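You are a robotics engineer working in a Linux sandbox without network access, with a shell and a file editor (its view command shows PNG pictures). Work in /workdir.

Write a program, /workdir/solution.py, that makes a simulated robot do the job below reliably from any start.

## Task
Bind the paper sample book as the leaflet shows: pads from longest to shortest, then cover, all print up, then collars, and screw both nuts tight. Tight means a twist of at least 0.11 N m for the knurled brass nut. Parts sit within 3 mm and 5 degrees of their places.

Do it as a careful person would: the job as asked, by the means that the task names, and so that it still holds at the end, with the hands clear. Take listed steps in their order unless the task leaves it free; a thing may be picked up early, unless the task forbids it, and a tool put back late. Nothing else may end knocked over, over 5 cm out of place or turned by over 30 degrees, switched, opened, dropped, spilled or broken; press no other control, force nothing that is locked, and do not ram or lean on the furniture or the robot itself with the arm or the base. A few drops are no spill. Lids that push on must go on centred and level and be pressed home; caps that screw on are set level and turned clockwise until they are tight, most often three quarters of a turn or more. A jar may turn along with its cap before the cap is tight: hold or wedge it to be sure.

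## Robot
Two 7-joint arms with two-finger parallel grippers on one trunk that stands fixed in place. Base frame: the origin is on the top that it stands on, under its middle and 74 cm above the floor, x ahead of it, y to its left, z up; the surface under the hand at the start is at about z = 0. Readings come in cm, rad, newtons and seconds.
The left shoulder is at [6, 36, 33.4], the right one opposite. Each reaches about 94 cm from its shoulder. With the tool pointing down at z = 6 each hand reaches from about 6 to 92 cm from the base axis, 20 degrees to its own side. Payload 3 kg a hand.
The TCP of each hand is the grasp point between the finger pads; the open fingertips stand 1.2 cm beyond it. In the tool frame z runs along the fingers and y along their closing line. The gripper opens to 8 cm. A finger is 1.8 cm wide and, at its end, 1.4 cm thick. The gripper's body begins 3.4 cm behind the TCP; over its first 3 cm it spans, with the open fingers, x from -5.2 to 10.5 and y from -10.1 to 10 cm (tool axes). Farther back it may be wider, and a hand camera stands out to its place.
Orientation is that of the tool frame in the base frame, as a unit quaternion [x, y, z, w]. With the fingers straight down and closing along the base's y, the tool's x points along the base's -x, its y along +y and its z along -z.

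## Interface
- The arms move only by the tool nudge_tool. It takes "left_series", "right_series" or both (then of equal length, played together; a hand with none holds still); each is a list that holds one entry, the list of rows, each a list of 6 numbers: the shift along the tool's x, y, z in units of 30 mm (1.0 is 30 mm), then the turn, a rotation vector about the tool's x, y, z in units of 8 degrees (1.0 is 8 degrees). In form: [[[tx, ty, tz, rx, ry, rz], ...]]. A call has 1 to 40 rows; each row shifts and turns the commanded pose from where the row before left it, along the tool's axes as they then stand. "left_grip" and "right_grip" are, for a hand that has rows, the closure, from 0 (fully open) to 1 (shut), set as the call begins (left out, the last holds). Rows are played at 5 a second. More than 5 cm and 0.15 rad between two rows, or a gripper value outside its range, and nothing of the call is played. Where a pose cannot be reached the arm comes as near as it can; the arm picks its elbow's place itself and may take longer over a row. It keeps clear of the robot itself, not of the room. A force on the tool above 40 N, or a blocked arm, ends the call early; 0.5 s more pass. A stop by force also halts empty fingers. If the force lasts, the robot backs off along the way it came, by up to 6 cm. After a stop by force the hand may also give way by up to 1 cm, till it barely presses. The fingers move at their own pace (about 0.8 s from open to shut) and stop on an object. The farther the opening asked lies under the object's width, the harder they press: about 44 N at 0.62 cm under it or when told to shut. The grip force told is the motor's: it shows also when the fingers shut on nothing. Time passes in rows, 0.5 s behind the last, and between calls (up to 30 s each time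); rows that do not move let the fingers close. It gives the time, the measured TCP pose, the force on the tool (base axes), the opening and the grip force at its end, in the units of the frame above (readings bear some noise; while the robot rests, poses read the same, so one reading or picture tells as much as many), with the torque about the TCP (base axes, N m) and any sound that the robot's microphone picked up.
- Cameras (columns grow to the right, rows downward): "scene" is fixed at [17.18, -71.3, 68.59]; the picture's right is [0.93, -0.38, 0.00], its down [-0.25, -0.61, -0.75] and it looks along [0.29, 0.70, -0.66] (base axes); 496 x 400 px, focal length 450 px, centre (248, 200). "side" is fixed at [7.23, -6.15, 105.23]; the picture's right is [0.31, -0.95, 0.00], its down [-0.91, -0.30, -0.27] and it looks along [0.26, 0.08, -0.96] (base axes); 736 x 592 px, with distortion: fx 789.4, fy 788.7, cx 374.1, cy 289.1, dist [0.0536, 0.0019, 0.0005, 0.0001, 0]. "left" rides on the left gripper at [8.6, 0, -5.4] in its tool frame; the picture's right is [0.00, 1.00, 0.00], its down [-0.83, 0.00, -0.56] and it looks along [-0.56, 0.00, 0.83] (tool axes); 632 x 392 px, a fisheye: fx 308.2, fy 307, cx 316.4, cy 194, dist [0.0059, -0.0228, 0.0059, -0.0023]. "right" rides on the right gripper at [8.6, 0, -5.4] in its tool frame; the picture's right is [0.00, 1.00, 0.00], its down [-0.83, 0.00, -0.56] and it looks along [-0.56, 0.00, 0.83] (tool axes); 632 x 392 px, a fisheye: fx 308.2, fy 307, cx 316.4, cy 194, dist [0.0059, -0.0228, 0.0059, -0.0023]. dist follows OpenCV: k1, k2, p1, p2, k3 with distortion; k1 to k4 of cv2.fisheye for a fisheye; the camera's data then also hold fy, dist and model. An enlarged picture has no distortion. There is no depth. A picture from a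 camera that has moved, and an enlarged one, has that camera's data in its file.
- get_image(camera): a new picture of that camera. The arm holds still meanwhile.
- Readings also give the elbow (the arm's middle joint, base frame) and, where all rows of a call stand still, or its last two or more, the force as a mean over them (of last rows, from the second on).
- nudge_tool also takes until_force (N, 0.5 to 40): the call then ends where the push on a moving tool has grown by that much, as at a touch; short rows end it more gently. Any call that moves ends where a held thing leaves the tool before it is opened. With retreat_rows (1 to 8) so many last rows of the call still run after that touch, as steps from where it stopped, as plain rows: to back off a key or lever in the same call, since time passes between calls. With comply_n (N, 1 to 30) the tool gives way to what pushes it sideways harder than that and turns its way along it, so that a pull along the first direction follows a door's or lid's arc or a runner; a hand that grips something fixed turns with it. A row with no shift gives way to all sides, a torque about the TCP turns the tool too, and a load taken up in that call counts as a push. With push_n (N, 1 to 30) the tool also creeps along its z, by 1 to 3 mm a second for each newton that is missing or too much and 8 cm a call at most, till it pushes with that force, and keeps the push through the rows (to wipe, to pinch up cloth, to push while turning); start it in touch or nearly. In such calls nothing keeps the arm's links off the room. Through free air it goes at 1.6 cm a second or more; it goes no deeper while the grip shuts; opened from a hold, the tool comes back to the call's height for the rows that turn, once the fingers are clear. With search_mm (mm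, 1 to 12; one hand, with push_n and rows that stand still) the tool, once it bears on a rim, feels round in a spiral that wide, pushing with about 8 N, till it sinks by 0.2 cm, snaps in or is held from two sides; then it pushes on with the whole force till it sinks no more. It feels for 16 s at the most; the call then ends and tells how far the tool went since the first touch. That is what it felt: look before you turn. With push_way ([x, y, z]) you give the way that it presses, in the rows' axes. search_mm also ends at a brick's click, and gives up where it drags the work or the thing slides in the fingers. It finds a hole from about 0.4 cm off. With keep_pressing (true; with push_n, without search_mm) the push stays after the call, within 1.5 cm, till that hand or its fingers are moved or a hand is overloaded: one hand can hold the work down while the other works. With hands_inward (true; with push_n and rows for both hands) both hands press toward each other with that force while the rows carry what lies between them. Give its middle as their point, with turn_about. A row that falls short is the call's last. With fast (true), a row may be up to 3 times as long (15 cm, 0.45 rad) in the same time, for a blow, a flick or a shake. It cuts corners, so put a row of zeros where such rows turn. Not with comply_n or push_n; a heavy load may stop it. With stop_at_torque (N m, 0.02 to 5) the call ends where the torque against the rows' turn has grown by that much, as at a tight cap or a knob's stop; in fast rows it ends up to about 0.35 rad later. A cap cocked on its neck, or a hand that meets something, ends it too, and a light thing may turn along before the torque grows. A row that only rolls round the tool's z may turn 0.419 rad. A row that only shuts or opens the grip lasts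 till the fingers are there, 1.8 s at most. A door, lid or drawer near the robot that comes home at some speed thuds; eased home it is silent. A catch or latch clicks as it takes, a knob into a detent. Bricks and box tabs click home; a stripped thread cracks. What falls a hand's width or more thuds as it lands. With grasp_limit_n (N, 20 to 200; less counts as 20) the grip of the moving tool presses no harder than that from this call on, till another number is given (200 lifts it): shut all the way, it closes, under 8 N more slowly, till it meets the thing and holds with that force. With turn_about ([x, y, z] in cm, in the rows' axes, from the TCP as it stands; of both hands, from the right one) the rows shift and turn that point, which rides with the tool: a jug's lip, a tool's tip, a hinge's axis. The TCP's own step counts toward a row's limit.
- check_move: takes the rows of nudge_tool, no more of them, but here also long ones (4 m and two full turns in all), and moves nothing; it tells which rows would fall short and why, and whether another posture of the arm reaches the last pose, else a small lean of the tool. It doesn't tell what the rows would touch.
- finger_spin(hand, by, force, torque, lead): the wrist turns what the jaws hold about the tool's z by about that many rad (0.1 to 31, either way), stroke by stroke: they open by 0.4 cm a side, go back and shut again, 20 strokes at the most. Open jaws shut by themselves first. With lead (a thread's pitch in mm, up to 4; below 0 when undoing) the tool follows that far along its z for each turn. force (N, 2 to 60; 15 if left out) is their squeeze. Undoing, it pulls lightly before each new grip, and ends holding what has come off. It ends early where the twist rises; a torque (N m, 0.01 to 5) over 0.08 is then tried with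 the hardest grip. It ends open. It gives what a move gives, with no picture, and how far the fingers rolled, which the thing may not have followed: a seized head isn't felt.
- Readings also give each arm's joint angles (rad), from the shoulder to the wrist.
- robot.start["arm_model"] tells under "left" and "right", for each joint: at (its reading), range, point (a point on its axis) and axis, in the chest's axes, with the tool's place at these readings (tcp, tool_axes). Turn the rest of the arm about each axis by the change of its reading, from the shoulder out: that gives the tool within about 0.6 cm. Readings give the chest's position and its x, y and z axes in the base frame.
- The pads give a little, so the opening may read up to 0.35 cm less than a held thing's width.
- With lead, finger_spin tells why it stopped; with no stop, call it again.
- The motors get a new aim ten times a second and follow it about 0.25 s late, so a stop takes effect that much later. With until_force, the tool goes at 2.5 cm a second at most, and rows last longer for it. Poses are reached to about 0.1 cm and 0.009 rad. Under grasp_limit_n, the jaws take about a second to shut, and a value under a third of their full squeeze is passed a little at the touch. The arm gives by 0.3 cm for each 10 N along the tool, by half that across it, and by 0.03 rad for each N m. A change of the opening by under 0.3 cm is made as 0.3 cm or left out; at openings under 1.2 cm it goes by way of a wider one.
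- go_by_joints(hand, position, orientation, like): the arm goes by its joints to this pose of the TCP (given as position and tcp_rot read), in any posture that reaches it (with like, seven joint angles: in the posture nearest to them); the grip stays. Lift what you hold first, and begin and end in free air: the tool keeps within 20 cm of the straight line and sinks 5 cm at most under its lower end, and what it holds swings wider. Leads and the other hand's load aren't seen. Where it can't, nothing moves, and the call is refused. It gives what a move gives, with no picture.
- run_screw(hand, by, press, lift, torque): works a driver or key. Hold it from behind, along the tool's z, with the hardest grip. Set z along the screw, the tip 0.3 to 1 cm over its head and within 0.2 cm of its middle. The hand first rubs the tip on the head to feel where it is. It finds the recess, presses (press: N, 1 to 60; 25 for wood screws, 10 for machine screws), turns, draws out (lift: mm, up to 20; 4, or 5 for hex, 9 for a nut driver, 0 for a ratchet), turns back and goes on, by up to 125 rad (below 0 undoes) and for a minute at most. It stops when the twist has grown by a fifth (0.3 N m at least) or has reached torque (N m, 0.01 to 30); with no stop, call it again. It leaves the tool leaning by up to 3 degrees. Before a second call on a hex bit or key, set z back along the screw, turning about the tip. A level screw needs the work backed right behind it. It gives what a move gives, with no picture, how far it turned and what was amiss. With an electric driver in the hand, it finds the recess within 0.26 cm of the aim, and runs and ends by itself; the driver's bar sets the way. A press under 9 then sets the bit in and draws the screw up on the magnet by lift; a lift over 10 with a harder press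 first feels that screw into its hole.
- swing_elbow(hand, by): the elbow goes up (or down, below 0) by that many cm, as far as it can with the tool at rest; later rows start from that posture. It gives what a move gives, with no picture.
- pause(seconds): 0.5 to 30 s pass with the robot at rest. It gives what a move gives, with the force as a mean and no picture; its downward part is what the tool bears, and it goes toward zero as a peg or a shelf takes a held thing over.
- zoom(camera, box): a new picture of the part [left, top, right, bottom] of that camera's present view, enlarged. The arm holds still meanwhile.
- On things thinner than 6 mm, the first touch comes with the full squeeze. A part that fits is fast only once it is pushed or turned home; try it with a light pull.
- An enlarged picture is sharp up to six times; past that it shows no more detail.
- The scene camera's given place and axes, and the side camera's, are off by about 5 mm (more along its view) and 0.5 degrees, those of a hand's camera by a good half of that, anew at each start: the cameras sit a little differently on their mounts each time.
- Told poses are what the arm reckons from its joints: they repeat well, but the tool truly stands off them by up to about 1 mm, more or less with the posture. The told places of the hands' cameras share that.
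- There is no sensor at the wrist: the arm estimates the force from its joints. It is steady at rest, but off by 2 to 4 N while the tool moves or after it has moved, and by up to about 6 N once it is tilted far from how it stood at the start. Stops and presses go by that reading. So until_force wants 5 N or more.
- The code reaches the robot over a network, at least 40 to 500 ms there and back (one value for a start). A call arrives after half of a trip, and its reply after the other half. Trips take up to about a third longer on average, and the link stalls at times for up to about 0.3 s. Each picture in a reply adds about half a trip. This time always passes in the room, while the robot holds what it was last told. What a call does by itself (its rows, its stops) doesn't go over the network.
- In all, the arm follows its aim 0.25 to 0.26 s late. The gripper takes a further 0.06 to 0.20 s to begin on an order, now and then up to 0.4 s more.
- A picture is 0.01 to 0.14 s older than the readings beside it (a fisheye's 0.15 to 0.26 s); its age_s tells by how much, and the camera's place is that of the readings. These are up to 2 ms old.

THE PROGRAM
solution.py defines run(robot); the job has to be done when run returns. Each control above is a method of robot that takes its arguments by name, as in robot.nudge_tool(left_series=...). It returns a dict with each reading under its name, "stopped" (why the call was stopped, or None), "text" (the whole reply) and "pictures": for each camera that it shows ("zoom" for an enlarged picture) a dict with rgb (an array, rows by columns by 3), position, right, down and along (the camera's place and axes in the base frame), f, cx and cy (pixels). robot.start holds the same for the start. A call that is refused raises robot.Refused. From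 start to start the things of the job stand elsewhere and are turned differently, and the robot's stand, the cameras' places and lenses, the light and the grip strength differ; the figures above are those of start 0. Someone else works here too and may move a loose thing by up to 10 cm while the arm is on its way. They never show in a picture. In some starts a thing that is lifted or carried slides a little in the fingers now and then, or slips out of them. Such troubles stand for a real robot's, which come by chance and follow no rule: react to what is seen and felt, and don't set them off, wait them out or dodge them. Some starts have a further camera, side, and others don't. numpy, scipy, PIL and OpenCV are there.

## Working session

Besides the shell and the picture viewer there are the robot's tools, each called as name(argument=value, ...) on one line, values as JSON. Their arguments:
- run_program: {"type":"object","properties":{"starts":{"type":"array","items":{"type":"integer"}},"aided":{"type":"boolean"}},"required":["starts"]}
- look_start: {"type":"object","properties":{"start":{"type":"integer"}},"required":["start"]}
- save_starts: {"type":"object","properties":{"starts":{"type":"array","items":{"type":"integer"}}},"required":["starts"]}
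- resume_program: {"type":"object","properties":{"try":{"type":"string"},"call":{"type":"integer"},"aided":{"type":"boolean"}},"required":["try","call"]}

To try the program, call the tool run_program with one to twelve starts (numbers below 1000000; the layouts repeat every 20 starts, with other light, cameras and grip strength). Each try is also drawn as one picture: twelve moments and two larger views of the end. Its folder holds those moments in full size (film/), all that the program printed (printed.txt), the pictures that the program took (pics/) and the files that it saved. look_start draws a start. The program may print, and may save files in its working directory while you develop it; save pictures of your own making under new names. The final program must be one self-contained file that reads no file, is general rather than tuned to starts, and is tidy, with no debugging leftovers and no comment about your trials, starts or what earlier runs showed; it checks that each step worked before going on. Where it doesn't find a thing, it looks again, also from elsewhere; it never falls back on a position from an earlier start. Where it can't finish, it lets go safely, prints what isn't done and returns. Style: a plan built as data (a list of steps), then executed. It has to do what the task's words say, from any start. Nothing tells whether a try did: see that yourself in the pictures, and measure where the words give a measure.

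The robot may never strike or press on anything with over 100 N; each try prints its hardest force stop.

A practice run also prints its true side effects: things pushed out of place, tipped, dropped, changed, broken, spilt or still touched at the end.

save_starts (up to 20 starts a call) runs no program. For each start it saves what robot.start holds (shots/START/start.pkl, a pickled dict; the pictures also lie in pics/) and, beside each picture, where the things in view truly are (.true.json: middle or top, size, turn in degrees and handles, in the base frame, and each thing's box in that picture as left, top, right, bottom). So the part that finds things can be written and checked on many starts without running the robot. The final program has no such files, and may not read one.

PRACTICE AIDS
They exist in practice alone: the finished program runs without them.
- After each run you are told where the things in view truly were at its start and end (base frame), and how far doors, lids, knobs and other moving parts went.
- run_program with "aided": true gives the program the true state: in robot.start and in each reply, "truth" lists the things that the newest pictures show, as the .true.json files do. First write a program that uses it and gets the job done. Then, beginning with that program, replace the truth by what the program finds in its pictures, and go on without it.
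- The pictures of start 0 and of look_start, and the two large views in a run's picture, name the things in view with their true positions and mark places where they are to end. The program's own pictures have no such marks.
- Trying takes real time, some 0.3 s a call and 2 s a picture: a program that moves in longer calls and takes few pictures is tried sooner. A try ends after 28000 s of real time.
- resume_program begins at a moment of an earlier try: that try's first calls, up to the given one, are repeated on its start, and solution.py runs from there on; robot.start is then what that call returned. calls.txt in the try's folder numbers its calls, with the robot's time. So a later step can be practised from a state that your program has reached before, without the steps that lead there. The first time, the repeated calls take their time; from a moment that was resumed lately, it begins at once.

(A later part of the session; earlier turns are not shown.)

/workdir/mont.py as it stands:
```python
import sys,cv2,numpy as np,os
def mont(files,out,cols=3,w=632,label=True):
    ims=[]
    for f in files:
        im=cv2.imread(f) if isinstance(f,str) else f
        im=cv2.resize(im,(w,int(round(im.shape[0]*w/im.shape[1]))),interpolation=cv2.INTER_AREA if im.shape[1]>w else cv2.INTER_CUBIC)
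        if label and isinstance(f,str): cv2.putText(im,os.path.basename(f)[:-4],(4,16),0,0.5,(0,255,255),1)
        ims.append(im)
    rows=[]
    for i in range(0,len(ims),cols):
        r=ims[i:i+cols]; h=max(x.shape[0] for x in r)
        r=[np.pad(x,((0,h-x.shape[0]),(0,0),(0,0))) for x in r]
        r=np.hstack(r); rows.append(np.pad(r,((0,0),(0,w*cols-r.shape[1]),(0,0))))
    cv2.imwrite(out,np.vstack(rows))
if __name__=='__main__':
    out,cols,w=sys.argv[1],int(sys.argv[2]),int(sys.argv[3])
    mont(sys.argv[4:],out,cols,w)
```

```bash
cd /workdir && ls && cat src/a_geometry.py src/b_shapes.py
```

```text
dev.py
head0.py
head1.py
kin.py
lg.py
mont.py
mounts.pkl
pics
pk.py
runs
shots
solution.py
src
start0
strip.py
t1.py
t2.py
t3.py
t4.py
t5.py
t6.py
t7.py
v
vu.py
"""Bind the paper sample book: stack pads and cover on the posts, add the collars, screw the nuts tight.

All lengths are in cm. Everything is located with the hand cameras, by fitting edge models of
the known parts to the pictures. The left hand assembles; the right hand steadies the book and
fetches what the left cannot reach.
"""
import itertools
from collections import namedtuple
from functools import cached_property

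import cv2
import numpy as np
from scipy.spatial.transform import Rotation

X, Y, Z = np.eye(3)


# ---------------------------------------------------------------------------------- geometry

def turn(axis, degrees):
    return Rotation.from_rotvec(np.radians(degrees) * np.asarray(axis, float)).as_matrix()


def rotvec(R):
    return Rotation.from_matrix(R).as_rotvec()


def unit(v):
    return v / np.maximum(np.linalg.norm(v, axis=-1, keepdims=True), 1e-9)


def angle_between(a, b):
    return np.degrees(np.arccos(np.clip(unit(a) @ unit(b), -1, 1)))


def heading(v):
    return np.degrees(np.arctan2(v[1], v[0]))


def wrap(degrees, middle=0.0):
    return (degrees - middle + 180) % 360 - 180 + middle


def aligning(a, b):
    """The smallest rotation that turns direction a into direction b."""
    return turn(unit(np.cross(a, b) + 1e-7 * Y), angle_between(a, b))


def pointing_down(yaw, pitch=0.0):
    """Tool axes. At yaw 0 the camera is toward -x; pitch leans the wrist away from the camera."""
    return turn(Z, yaw) @ np.diag([-1.0, 1.0, -1.0]) @ turn(Y, pitch)


class Pose:
    def __init__(self, p=(0, 0, 0), R=np.eye(3)):
        self.p, self.R = np.array(p, float), np.array(R, float)

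    def __matmul__(self, other):
        if isinstance(other, Pose):
            return Pose(self @ other.p, self.R @ other.R)
        return np.asarray(other, float) @ self.R.T + self.p

    @property
    def inverse(self):
        return Pose(-self.R.T @ self.p, self.R.T)

    @property
    def yaw(self):
        return heading(self.R[:, 0])

    @property
    def tilt(self):
        return angle_between(self.R[:, 2], Z)

    def shifted(self, by):
        return Pose(self.p + by, self.R)

    def at_height(self, z):
        return Pose([self.p[0], self.p[1], z], self.R)

    def turned(self, R, about):
        return Pose(about + R @ (self.p - about), R @ self.R)


def level(p, yaw):
    return Pose(p, turn(Z, yaw))


# ------------------------------------------------------------------------------------ shapes
# A shape lists, in its own frame, points on the edges that an eye may see, with their directions.

def segment(a, b, spacing):
    a, b = np.array(a, float), np.array(b, float)
    n = max(1, round(np.linalg.norm(b - a) / spacing))
    points = a + (b - a) * ((np.arange(n) + 0.5) / n)[:, None]
    return np.hstack([points, np.tile(unit(b - a), (n, 1))])


def circle(centre, radius, n):
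    t = (np.arange(n) + 0.5) * 2 * np.pi / n
    c, s, o = np.cos(t), np.sin(t), np.zeros(n)
    return np.column_stack([centre[0] + radius * c, centre[1] + radius * s, centre[2] + o, -s, c, o])


class Shape:
    def visible_edges(self, eye):
        edges = self.edges(eye)
        steps = np.geomspace(0.05, 2.0, 16)[:, None, None]
        sight = edges[:, :3] + steps * unit(eye - edges[:, :3])
        return edges[~self.contains(sight).any(axis=0)]


class Slab(Shape):
    """A box about its middle, long along x, with through holes."""

    def __init__(self, length, width, thickness, holes=()):
        self.half = np.array([length, width, thickness]) / 2
        self.holes = np.array(holes, float).reshape(-1, 2)
        a, b, c = self.half
        corners = [(a, b), (-a, b), (-a, -b), (a, -b), (a, b)]
        spacing = max(0.3, (length + width) / 80)
        parts = [segment((*p, z), (*q, z), spacing) for z in (c, -c) for p, q in zip(corners, corners[1:])]
        parts += [circle((*h, z), HOLE_RADIUS, 20) for z in (c, -c) for h in self.holes]
        self.outline = np.vstack(parts)

    def edges(self, eye):
        return self.outline

    def contains(self, points):
        inside = (np.abs(points) < self.half - 0.008).all(axis=-1)
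        for hole in self.holes:
            inside &= np.linalg.norm(points[..., :2] - hole, axis=-1) > HOLE_RADIUS + 0.008
        return inside


class Turned(Shape):
    """A solid of revolution about z, from a rising (z, radius) profile, bored from below."""

    def __init__(self, profile, bore=0.0, bore_top=-np.inf):
        self.z, self.r = np.array(profile, float).T
        self.bore, self.bore_top = bore, bore_top
        self.half = np.array([self.r.max(), self.r.max(), np.ptp(self.z) / 2])
        rings = list(profile) + [(z, bore) for z in self.z[[0, -1]] if z <= bore_top]
        self.rings = np.vstack([circle((0, 0, z), r, int(12 + 28 * r)) for z, r in rings])

    def edges(self, eye):
        parts = [self.rings]
        for z0, z1, r0, r1 in zip(self.z, self.z[1:], self.r, self.r[1:]):
            if r0 == r1 and np.hypot(*eye[:2]) > r0:
                half_angle = np.arccos(r0 / np.hypot(*eye[:2]))
                for t in np.arctan2(eye[1], eye[0]) + np.array([-half_angle, half_angle]):
                    x, y = r0 * np.cos(t), r0 * np.sin(t)
                    parts.append(segment((x, y, z0), (x, y, z1), 0.12))
        return np.vstack(parts)

    def contains(self, points):
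        r, z = np.linalg.norm(points[..., :2], axis=-1), points[..., 2]
        bored = (r < self.bore + 0.008) & (z < self.bore_top + 0.01)
        return (r < np.interp(z, self.z, self.r) - 0.008) & (z > self.z[0]) & (z < self.z[-1]) & ~bored


class Group(Shape):
    def __init__(self, *members):
        self.members = members
        self.half = np.max([shape.half + np.abs(offset) for shape, offset in members], axis=0)

    def edges(self, eye):
        return np.vstack([s.edges(eye - o) + np.r_[o, 0, 0, 0] for s, o in self.members])

    def contains(self, points):
        return np.any([s.contains(points - o) for s, o in self.members], axis=0)
```

```bash
cd /workdir && cat src/c_things.py src/d_vision.py
```

```text
# ------------------------------------------------------------------------------------ things
# Sheets have x toward their holes and z out of their print; collars and nuts have z up.
# The book's frame lies midway between the tips of its posts, with x toward that end.

SHEET_WIDTH = 5.6
HOLE_RADIUS = 0.3
HOLE_INSET = 1.2
POST_OFFSETS = (1.8, -1.8)
POST_LENGTH = 6.8
THREAD_LENGTH = 1.25
THREAD_PITCH = 0.08
NUT_SLIP_ON = 0.5
BOARD_TOP = 0.8
RAIL_TOP = 1.6
MAT_TOP = 0.3

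PADS = [("purple pad", 19.6, (121, 64, 134)), ("blue pad", 18.2, (32, 70, 132)),
        ("green pad", 16.8, (43, 129, 48)), ("yellow pad", 15.4, (202, 161, 17)),
        ("orange pad", 14.0, (197, 96, 14)), ("red pad", 12.6, (155, 29, 18)),
        ("pink pad", 11.2, (215, 131, 130)), ("white pad", 9.8, (177, 164, 135))]
BLACK, WOOD, BRASS, STEEL = (46, 43, 35), (160, 128, 83), (175, 128, 45), (140, 125, 97)

COLLAR = Turned([(-0.4, 0.75), (0.4, 0.75)], bore=0.29, bore_top=0.4)
NUT = Turned([(-0.72, 0.65), (-0.52, 0.65), (-0.42, 0.9), (0.62, 0.9), (0.72, 0.8)], bore=0.275, bore_top=0.3)
PAD_BOARD = Slab(33, 22, BOARD_TOP)
PAD_SLOTS = (-12.9, -4.3, 4.3, 12.9)
COVER_SLOT = 8.5

Block = namedtuple("Block", "pose half radius")
Block.__doc__ = "An obstacle: a box with rounded corners that reaches down from its top without end."


def post_tips(offsets=POST_OFFSETS, length=THREAD_LENGTH):
    tip = Turned([(-length, 0.245), (-0.1, 0.245), (0.0, 0.15)])
    return Group(*[(tip, y * Y) for y in offsets])


class Thing:
    """Something on the table. `seat` is its pose in the book's frame once it is part of the book."""

    def __init__(self, name, shape, colour, height, fittings=()):
        self.name, self.shape, self.colour, self.height, self.fittings = name, shape, colour, height, fittings
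        self.half = shape.half
        self.pose = self.seat = None
        self.failed_grasps = []

    @property
    def is_round(self):
        return isinstance(self.shape, Turned)

    @property
    def holes(self):
        """The point midway between a sheet's holes, on its underside."""
        return np.array([self.half[0] - HOLE_INSET, 0, -self.half[2]])

    def corners(self):
        return self.half * np.array(list(itertools.product((-1, 1), repeat=3)))

    def lean(self, R):
        """Degrees by which a collar or nut with these axes is off upright."""
        tilt = angle_between(R[:, 2], Z)
        return min(tilt, 180 - tilt) if self.shape is COLLAR else tilt

    def depth(self, R):
        """How far a collar or nut with these axes reaches below its middle."""
        return self.half[2] * abs(R[2, 2]) + self.half[0] * np.hypot(*R[:2, 2])

    def blocks(self):
        if self.is_round:
            R = self.pose.R
            along = self.half[0] * abs(R[2, 2]) + self.half[2] * np.hypot(*R[:2, 2])
            half = np.array([along, self.half[0], self.depth(R)])
            return [Block(level(self.pose.p, heading(R[:, 2])), half, half[:2].min() * abs(R[2, 2]) ** 8)]
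        return [Block(self.pose, self.half, 0.0)] + [
            Block(self.pose @ Pose((x, y, 0)), np.array([a, b, top - self.half[2]]), 0.0)
            for x, y, a, b, top in self.fittings]


def sheet(name, length, thickness, colour):
    holes = [(length / 2 - HOLE_INSET, y) for y in POST_OFFSETS]
    return Thing(name, Slab(length, SHEET_WIDTH, thickness, holes), colour, RAIL_TOP + thickness / 2)


def pad_board(name):
    return Thing(name, PAD_BOARD, WOOD, BOARD_TOP / 2, [(0, y, 16.5, 0.4, RAIL_TOP) for y in (-3.2, 3.2)])


def cover_board():
    rails = [(COVER_SLOT + x, 0, 0.4, 3.5, RAIL_TOP) for x in (-1.6, 1.6)]
    pegs = [(x, 0, 0.2, 0.2, 1.3) for x in (-11.0, -7.2, -3.4, 0.4)]
    return Thing("cover board", Slab(27, 7.5, BOARD_TOP), WOOD, BOARD_TOP / 2, rails + pegs)


def distances(blocks, points, padding=0.0):
    """How far each point is from the table and the blocks, these widened by the padding."""
    nearest = points[..., 2].copy()
    for pose, half, radius in blocks:
        local = (points - pose.p) @ pose.R
        beyond = np.abs(local[..., :2]) - half[:2] + radius
        beside = np.linalg.norm(np.maximum(beyond, 0), axis=-1) + np.minimum(beyond.max(axis=-1), 0) - radius - padding
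        above = local[..., 2] - half[2]
        outside = np.hypot(np.maximum(beside, 0), np.maximum(above, 0))
        nearest = np.minimum(nearest, outside + np.minimum(np.maximum(beside, above), 0))
    return nearest


def surface_height(blocks, places):
    """The height of the topmost surface at each of the places."""
    heights = np.arange(0, 9, 0.05)
    columns = np.asarray(places, float)[..., None, :] * [1, 1, 0] + heights[:, None] * Z
    return (heights * (distances(blocks, columns) < 0.025)).max(axis=-1)


# ------------------------------------------------------------------------------------ vision

Match = namedtuple("Match", "pose score")


class View:
    """A picture with its camera. `free` marks the pixels that the hand itself does not cover."""

    def __init__(self, rgb, camera, focal, centre, dist=None):
        self.rgb, self.camera, self.focal, self.centre, self.dist = rgb, camera, focal, centre, dist
        self.free = np.ones(rgb.shape[:2], np.uint8)

    def project(self, points):
        d = (np.asarray(points, float) - self.camera.p) @ self.camera.R
        if self.dist is None:
            return self.centre + self.focal * d[..., :2] / np.maximum(d[..., 2:], 0.05)
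        theta = np.arctan2(np.linalg.norm(d[..., :2], axis=-1, keepdims=True), d[..., 2:])
        theta = np.minimum(theta, 1.4)
        bent = theta * (1 + sum(k * theta ** (2 * i + 2) for i, k in enumerate(self.dist)))
        return self.centre + self.focal * bent * unit(d[..., :2])

    def scale_at(self, point):
        """Pixels per cm."""
        across = self.project(point + 0.1 * self.camera.R[:, :2].T) - self.project(point)
        return 10 * np.linalg.norm(across, axis=1).min()

    def point_at(self, pixel, z):
        ray = self.camera.R @ np.append((pixel - self.centre) / self.focal, 1)
        return self.camera.p + ray * (z - self.camera.p[2]) / ray[2]

    @staticmethod
    def sample(image, pixels):
        if len(pixels) == 0:
            return np.zeros(0)
        grid = np.asarray(pixels, np.float32).reshape(len(pixels), -1, 2)
        values = cv2.remap(image, grid[..., 0], grid[..., 1], cv2.INTER_LINEAR)
        return values.reshape(np.shape(pixels)[:-1] + image.shape[2:])

    def sees(self, points):
        return self.sample(self.free, self.project(points)) > 0

    def cover(self, corners):
        """Mark what lies within the outline of these points as hidden."""
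        outline = cv2.convexHull(np.clip(self.project(corners), -4000, 4000).astype(np.int32))
        cv2.fillConvexPoly(self.free, outline, 0)

    def from_above(self, middle, size, scale):
        """The same sight as a camera that looks straight down would have it, at so many pixels per cm."""
        camera = Pose(self.camera.p, np.diag([1.0, -1.0, -1.0]))
        width, height = (np.array(size) * scale).astype(int)
        centre = np.array([width, height]) / 2 - scale * ((middle - camera.p) @ camera.R)[:2]
        u, v = np.meshgrid(np.arange(width) - width / 2, np.arange(height) - height / 2)
        pixels = self.project(middle + (u[..., None] * X - v[..., None] * Y) / scale)
        blur = 0.4 * self.scale_at(middle) / scale
        rgb = cv2.GaussianBlur(self.rgb, (0, 0), blur) if blur > 0.5 else self.rgb
        view = View(self.sample(rgb, pixels), camera, np.full(2, scale * (camera.p[2] - middle[2])), centre)
        view.free = self.sample(self.free, pixels)
        return view

    @cached_property
    def edge_field(self):
        """Squared colour gradient, as a vector at twice its angle so that the sign drops out."""
        image = cv2.GaussianBlur(np.log(self.rgb.astype(np.float32) + 20), (0, 0), 0.9)
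        grey = image.mean(axis=2, keepdims=True)
        image = grey + 1.6 * (image - grey)
        gx, gy = (cv2.Sobel(image, cv2.CV_32F, *d, scale=1 / 8) for d in ((1, 0), (0, 1)))
        field = np.dstack([(gx * gx - gy * gy).sum(axis=2), 2 * (gx * gy).sum(axis=2)])
        return field * cv2.erode(self.free, np.ones((7, 7), np.uint8))[..., None]

    @cached_property
    def faint(self):
        """The gradient of an edge that is just worth noticing."""
        strength = np.sqrt(np.linalg.norm(self.edge_field, axis=2))
        return max(0.012, 2.5 * np.median(strength[strength > 0]))

    @cached_property
    def soft_field(self):
        """The edge field with all clear edges made alike, and a little blurred."""
        field = self.edge_field / (np.linalg.norm(self.edge_field, axis=2, keepdims=True) + self.faint ** 2)
        return cv2.split(cv2.GaussianBlur(field, (0, 0), 1.2))

    @cached_property
    def tints(self):
        return tint(self.rgb)

    def colour_match(self, thing, pose):
        """How well the inside of the thing's outline has its colour, from 0 to 1."""
        spots = pose @ (np.array([(x, y, 0) for x in (-0.6, -0.3, 0, 0.3, 0.6) for y in (-0.6, 0, 0.6)]) * thing.half)
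        spots = spots[self.sees(spots)]
        return np.median(likeness(self.sample(self.tints, self.project(spots)), thing.colour)) if len(spots) else 0.0

    def drawn(self, shape, pose, anywhere=False):
        """The shape's visible edge points, their pixels and their normals in the picture."""
        edges = shape.visible_edges(pose.inverse @ self.camera.p)
        if not anywhere:
            edges = edges[self.sees(pose @ edges[:, :3])]
        points = pose @ edges[:, :3]
        pixels = self.project(points)
        along = unit(self.project(points + 0.02 * edges[:, 3:] @ pose.R.T) - pixels)
        return points, pixels, along[:, ::-1] * [1, -1]

    def nearest_edges(self, pixels, normals, reach):
        """Offsets along the normals to the likeliest edges within reach pixels, and how clear they are."""
        offsets = np.linspace(-reach, reach, 2 * int(reach + 1) + 1)
        field = self.sample(self.edge_field, pixels[:, None] + offsets[:, None] * normals[:, None])
        strength = np.sqrt(np.maximum(0, (field * doubled(normals)[:, None]).sum(axis=2)))
        before, here, after = strength[:, :-2], strength[:, 1:-1], strength[:, 2:]
        clarity = here ** 2 / (here ** 2 + self.faint ** 2) * ((here >= before) & (here > after))
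        best = (clarity * here ** 0.25 * np.exp(-1.5 * (offsets[1:-1] / reach) ** 2)).argmax(axis=1)
        at = np.arange(len(pixels)), best
        vertex = 0.5 * (before[at] - after[at]) / np.minimum(before[at] - 2 * here[at] + after[at], -1e-9)
        return offsets[best + 1] + np.clip(vertex, -0.5, 0.5) * (offsets[1] - offsets[0]), clarity[at]


def doubled(normals):
    return np.column_stack([normals[:, 0] ** 2 - normals[:, 1] ** 2, 2 * normals[:, 0] * normals[:, 1]])


def two_directions(normals):
    """Split edge points into those that run along the outline's main direction and the others."""
    directions = doubled(normals)
    major = directions @ directions.mean(axis=0) > 0
    return [major, ~major] if 0 < major.sum() < len(major) else [major | True] * 2


def tint(rgb):
    """Two axes of hue and, counting for less, one of brightness."""
    weights = np.array([[0.71, -0.71, 0], [0.41, 0.41, -0.82], [0.07, 0.07, 0.07]], np.float32)
    return np.log(np.asarray(rgb, np.float32) + 20) @ weights.T


def likeness(tints, colour):
    return np.exp(-0.5 * ((tints - tint(colour)) ** 2).sum(axis=-1) / 0.15 ** 2)


def fit(views, shape, pose, freedom, reach, axes=np.eye(3)):
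    """Move the shape onto the edges in the views.

    freedom: the expected error of the given pose along (cm) and about (degrees) the axes.
    reach: how far (cm) to look for edges at first. The score is the share of edges confirmed.
    """
    stiffness = 1 / np.r_[freedom[:3], np.radians(freedom[3:])] ** 2
    scales = [view.scale_at(pose.p) for view in views]
    moved, score = np.zeros(6), 0.0
    for width in np.repeat(np.geomspace(max(reach, 0.07), 0.07, 4), 3):
        normal, gradient, confirmed = np.diag(stiffness), -stiffness * moved, []
        for view, scale in zip(views, scales):
            points, pixels, normals = view.drawn(shape, pose)
            if len(points) < 12:
                continue
            span = max(width * scale, 2.5)
            offsets, clarity = view.nearest_edges(pixels, normals, span)
            motions = [a for a in axes.T] + [np.cross(a, points - pose.p) for a in axes.T]
            J = np.column_stack([((view.project(points + 1e-3 * m) - pixels) * normals).sum(axis=1) * 1e3
                                 for m in motions])
            weights = clarity / (1 + (2.5 * offsets / span) ** 2) / (0.5 * span) ** 2
            normal, gradient = normal + J.T @ (weights[:, None] * J), gradient + J.T @ (weights * offsets)
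            close = clarity * np.exp(-0.5 * (offsets / max(0.035 * scale, 1.0)) ** 2)
            confirmed.append(0.5 * close.mean() + 0.5 * min(close[group].mean() for group in two_directions(normals)))
        if not confirmed:
            return Match(pose, 0.0)
        step = np.linalg.solve(normal, gradient)
        moved += step
        pose = Pose(pose.p + axes @ step[:3], Rotation.from_rotvec(axes @ step[3:]).as_matrix() @ pose.R)
        score = float(np.mean(confirmed))
    return Match(pose, score)


def sweep(view, shape, pose, colour=None):
    """Slide the shape, at the height and turn of the pose, over a view from above; gives a score for each pixel.

    Edges of both directions have to be there, so that a mere straight line scores low.
    """
    _, pixels, normals = view.drawn(shape, pose, anywhere=True)
    offsets = np.round(pixels - view.project(pose.p)).astype(int)
    half = np.abs(offsets).max()
    directions, agreement = doubled(normals), []
    for group in two_directions(normals):
        kernel = np.zeros((2 * half + 1, 2 * half + 1, 2), np.float32)
        np.add.at(kernel, (offsets[group, 1] + half, offsets[group, 0] + half), directions[group] / group.sum())
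        agreement.append(sum(correlate(*pair) for pair in zip(view.soft_field, cv2.split(kernel))))
    score = 0.65 * np.minimum(*agreement) + 0.35 * np.maximum(*agreement)
    if colour is not None:
        body = np.zeros(kernel.shape[:2], np.float32)
        cv2.fillConvexPoly(body, cv2.convexHull((offsets + half).astype(np.int32)), 1)
        score += 0.35 * correlate(likeness(view.tints, colour), body / body.sum())
    return score


def correlate(image, kernel):
    return cv2.filter2D(image, -1, kernel, borderType=cv2.BORDER_CONSTANT)


def peak(view, score, pose):
    v, u = np.unravel_index(score.argmax(), score.shape)
    return Match(Pose(view.point_at(np.array([u, v]), pose.p[2]), pose.R), float(score[v, u]))


def search(view, shape, poses, colour, count, apart):
    """The likeliest places of the shape in a view from above; the poses give its heights and turns."""
    scores = np.array([sweep(view, shape, pose, colour) for pose in poses])
    score, index = scores.max(axis=0), scores.argmax(axis=0)
    found = []
    for _ in range(count):
        v, u = np.unravel_index(score.argmax(), score.shape)
        found.append(peak(view, score, poses[index[v, u]]))
        cv2.circle(score, (int(u), int(v)), int(apart * view.scale_at(poses[0].p)), -9, -1)
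    return found


def best_of(matches):
    return max(matches, key=lambda match: match.score)


def identify(views, shape, poses, freedom, play, good, axes=np.eye(3)):
    """Fit the shape from the first pose. Unless that turns out good, try all poses, each slid by up to `play` cm."""
    best = fit(views, shape, poses[0], freedom, 0.25, axes)
    if best.score >= good:
        return best
    size = 2 * (np.linalg.norm(shape.half) + play) + 1
    patch = views[0].from_above(poses[0].p, (size, size), np.clip(200 / size, 9, 26))
    near = np.zeros(patch.free.shape, np.float32)
    cv2.circle(near, (len(near) // 2,) * 2, int(play * len(near) / size), 1, -1)
    starts = sorted((peak(patch, sweep(patch, shape, pose) + near, pose) for pose in poses), key=lambda m: -m.score)
    return best_of([best] + [fit(views, shape, start.pose, freedom, 0.25, axes) for start in starts[:8]])
```

```bash
cd /workdir && cat src/e_hands.py dev.py
```

```text
# ------------------------------------------------------------------------------------- hands

FINGER_REACH = 1.28
FINGER_HALF_WIDTH = 0.9
FULL_OPENING = 8.0


class Setback(Exception):
    """Something did not go as meant; the step begins again with a fresh look."""


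def lofted(first, second, spacing):
    """Points on the faces of the solid between two sections, each given as (z, x from, x to, y from, y to)."""
    counts = (np.maximum(np.abs(np.diff(first[1:])), np.abs(np.diff(second[1:])))[::2] / spacing).astype(int) + 2
    levels = np.linspace(first, second, int(abs(second[0] - first[0]) / (2 * spacing)) + 2)
    return np.array([(x, y, z) for k, (z, x0, x1, y0, y1) in enumerate(levels)
                     for i, x in enumerate(np.linspace(x0, x1, counts[0]))
                     for j, y in enumerate(np.linspace(y0, y1, counts[1]))
                     if k == 0 or i in (0, counts[0] - 1) or j in (0, counts[1] - 1)])


FINGER_PAD = lofted((FINGER_REACH, -0.9, 0.9, 0, 1.4), (-0.7, -0.9, 0.9, 0, 1.5), 0.4)
FINGER_LINK = lofted((-0.7, -0.9, 0.9, 0.3, 1.5), (-3.4, -1, 1, 1.5, 3.1), 0.8)
HAND_BODY = np.vstack([lofted((-3.0, -2.4, 2.4, -10.4, 10.4), (-8, -2.6, 2.6, -10.4, 10.4), 1.3),
                       lofted((-4.2, -5.6, -2, -2, 2), (-8.7, -5.6, -2, -2, 2), 1.2),
                       lofted((-4.8, 9.2, 10.4, -2.4, 2.4), (-6.1, 6.8, 11, -2.4, 2.4), 1.0),
                       lofted((-9, -5, 5, -5, 5), (-24, -6, 6, -6, 6), 3.5)])


def finger_parts(opening):
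    return [(part + opening / 2 * Y) * [1, side, 1] for part in (FINGER_PAD, FINGER_LINK) for side in (1, -1)]


def hand_points(opening):
    return np.vstack(finger_parts(opening) + [HAND_BODY])


def finger_drop(pitch):
    """How far the fingers' lowest corner lies under the TCP."""
    return FINGER_REACH * np.cos(np.radians(pitch)) + FINGER_HALF_WIDTH * abs(np.sin(np.radians(pitch)))


class Link:
    """The robot, with its latest readings."""

    def __init__(self, robot):
        self.robot, self.reading = robot, robot.start

    def call(self, control, **arguments):
        try:
            reply = getattr(self.robot, control)(**arguments)
        except self.robot.Refused as refusal:
            raise Setback(f"{control} was refused: {refusal}") from refusal
        if control != "check_move":
            self.reading = reply
        return reply


class Hand:
    """One arm with its gripper and camera. `aim` follows the commanded pose, `hold` is the load's pose in the tool."""

    def __init__(self, link, side, middle_yaw):
        self.link, self.side, self.middle_yaw = link, side, middle_yaw
        self.aim = self.pose
        self.lens = link.reading["pictures"][side]
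        self.mount = self.pose.inverse @ self.told_camera(self.lens)
        self.camera_error = np.zeros(3)
        self.load = self.hold = None

    def read(self, name):
        return self.link.reading[f"{self.side}_{name}"]

    @property
    def pose(self):
        return Pose(self.read("position"), Rotation.from_quat(self.read("tcp_rot")).as_matrix())

    @property
    def opening(self):
        return self.read("opening")

    def yaw_of(self, pose):
        """The tool's yaw, counted the way round that the wrist can go."""
        return wrap(heading(pose.R[:, 1]) - 90, self.middle_yaw)

    def path(self, waypoints, step, swing=7.0):
        poses = []
        for a, b in zip([self.aim, *waypoints], waypoints):
            spin = self.yaw_of(b) - self.yaw_of(a)
            lean = rotvec(turn(Z, -spin) @ b.R @ a.R.T)
            n = int(max(np.linalg.norm(b.p - a.p) / step, np.hypot(spin, np.degrees(np.linalg.norm(lean))) / swing)) + 1
            poses += [Pose(a.p + t * (b.p - a.p), turn(Z, t * spin) @ Rotation.from_rotvec(t * lean).as_matrix() @ a.R)
                      for t in np.arange(1, n + 1) / n]
        return poses

    def rows(self, poses):
        """Rows through the poses, and where they end; the rounding of each row is made up for in the next."""
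        rows, at = [], self.aim
        for pose in poses:
            step = at.inverse @ pose
            shift, spin = np.round(step.p, 2), np.round(rotvec(step.R), 3)
            rows.append([float(v) for v in (*shift / 3, *np.degrees(spin) / 8)])
            at = at @ Pose(shift, Rotation.from_rotvec(spin).as_matrix())
        return rows, at

    def reaches(self, *waypoints):
        rows, _ = self.rows(self.path(waypoints, 60, 50))
        return "fall short" not in self.link.call("check_move", **{f"{self.side}_series": [rows]})["text"]

    def play(self, poses, opening=None, **options):
        """Go through the poses. False if a stop that the options ask for ended the move."""
        if opening is not None:
            options[f"{self.side}_grip"] = float(1 - opening / FULL_OPENING)
        for first in range(0, len(poses), 40):
            rows, end = self.rows(poses[first:first + 40])
            stopped = self.link.call("nudge_tool", **{f"{self.side}_series": [rows]}, **options)["stopped"]
            astray = np.linalg.norm(self.pose.p - end.p) > 0.8
            self.aim = self.pose if stopped or astray else end
            if stopped and "left the tool" in stopped:
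                self.lose_load()
            if stopped and ("until_force" in options or "stop_at_torque" in options):
                return False
            if stopped or astray:
                raise Setback(f"the {self.side} hand did not get through: {stopped or 'it fell short'}")
        return True

    def lose_load(self):
        name = "load"
        if self.load:
            name, self.load.pose = self.load.name, self.pose @ self.hold
        self.load = None
        raise Setback(f"the {name} slipped out of the fingers")

    def move(self, *waypoints, step=3.0, **options):
        return self.play(self.path(waypoints, step), **options)

    def feel(self, goal, step=0.12, force=6.5):
        """Go slowly toward the goal until something is in the way; gives how far short of it the tool is."""
        for _ in range(3):
            start = self.aim
            if self.move(goal, step=step, until_force=force):
                return 0.0
            if np.linalg.norm(self.aim.p - start.p) < 0.15:
                break
        return float(np.linalg.norm(self.aim.p - goal.p))

    def settle(self, goal, point=(0, 0, 0)):
        """Go to the goal and trim the aim until this point of the tool is where it should be."""
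        self.move(goal, step=1.5)
        for _ in range(8):
            error = goal @ point - self.pose @ point
            if np.hypot(*error[:2]) < 0.04 and abs(error[2]) < 0.1:
                break
            self.move(self.aim.shifted(0.7 * error))

    def open(self, opening):
        self.load = None
        self.move(self.aim, opening=opening)

    def close(self, force):
        self.move(self.aim, opening=0.0, grasp_limit_n=force)

    def take_posture(self, joints):
        """Keep the tool where it is and bring the arm back to the posture nearest to these joint angles."""
        self.link.call("go_by_joints", hand=self.side, position=self.aim.p.tolist(), like=list(joints),
                       orientation=Rotation.from_matrix(self.aim.R).as_quat().tolist())
        self.aim = self.pose

    @staticmethod
    def told_camera(picture):
        axes = np.column_stack([picture["right"], picture["down"], picture["along"]])
        return Pose(picture["position"], Rotation.from_matrix(axes).as_matrix())

    def view_of(self, picture, camera):
        focal = np.array([picture["f"], picture.get("fy", picture["f"])])
        centre = np.array([picture["cx"], picture["cy"]]) - 0.5
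        return View(picture["rgb"], camera @ Pose(self.camera_error), focal, centre, picture.get("dist"))

    def lens_at(self, pose):
        """The camera's geometry with the tool at this pose, for planning."""
        return self.view_of(self.lens, pose @ self.mount)

    def look(self, points=None):
        """The camera's whole picture, or an enlarged one of the part that holds the points."""
        if points is None:
            picture = self.link.call("get_image", camera=self.side)["pictures"][self.side]
        else:
            picture = self.link.call("zoom", camera=self.side, box=self.box_around(points))["pictures"]["zoom"]
        view = self.view_of(picture, self.told_camera(picture))
        view.free[view.rgb.max(axis=2) < 5] = 0
        for part in finger_parts(self.opening):
            view.cover(self.pose @ part)
        return view

    def box_around(self, points):
        pixels = self.lens_at(self.pose).project(points)
        size = np.array(self.lens["rgb"].shape[1::-1])
        middle = np.clip((pixels.min(axis=0) + pixels.max(axis=0)) / 2, 12, size - 12)
        half = np.minimum(np.maximum(np.ptp(pixels, axis=0) / 2 + 8, 45), np.minimum(middle, size - middle))
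        return [int(v) for v in (*middle - half, *middle + half)]


import glob,pickle,time,sys,os
_src=''.join(open(f).read() for f in sorted(glob.glob('/workdir/src/[a-y]_*.py')))
exec(compile(_src,'src','exec'))
from mont import mont
np.set_printoptions(precision=3,suppress=True,linewidth=200)
def load(f): return pickle.load(open(sorted(glob.glob(f))[0],'rb'))
def mkview(c,mount=None):
    cam=Pose(c['position'],Rotation.from_matrix(np.column_stack([c['right'],c['down'],c['along']])).as_matrix())
    if mount is not None: cam=cam@mount
    v=View(c['rgb'],cam,np.array([c['f'],c.get('fy',c['f'])]),np.array([c['cx'],c['cy']])-0.5,c.get('dist'))
    if c.get('dist') is not None: v.free[c['rgb'].max(axis=2)<6]=0
    return v
def draw(view,items,crop=None,w=None):
    im=view.rgb[...,::-1].copy(); k=1
    allp=[]
    if crop is not None:
        pts=np.vstack([view.project(p@s.visible_edges(p.inverse@view.camera.p)[:,:3]) for s,p in items])
        c=(pts.min(0)+pts.max(0))/2; h=np.ptp(pts,axis=0).max()/2*crop+2; k=(w or 400)/(2*h)
        M=np.array([[k,0,-k*(c[0]-h)],[0,k,-k*(c[1]-h)]]); im=cv2.warpAffine(im,M,((w or 400),)*2,flags=cv2.INTER_CUBIC)
    else: M=np.array([[1,0,0],[0,1,0.]])
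    for (s,p),col in zip(items,itertools.cycle([(255,0,255),(255,255,0),(0,255,255),(0,0,255)])):
        for u in view.drawn(s,p)[1]:
            q=M@np.r_[u,1]; cv2.circle(im,(int(q[0]*16),int(q[1]*16)),14,col,-1,cv2.LINE_AA,4)
    return im
def label(im,t):
    cv2.putText(im,t,(3,14),0,0.45,(0,0,0),3); cv2.putText(im,t,(3,14),0,0.45,(255,255,255),1); return im
def tr(c,n): return [t for t in c['truth0'] if n in t['name']]
```

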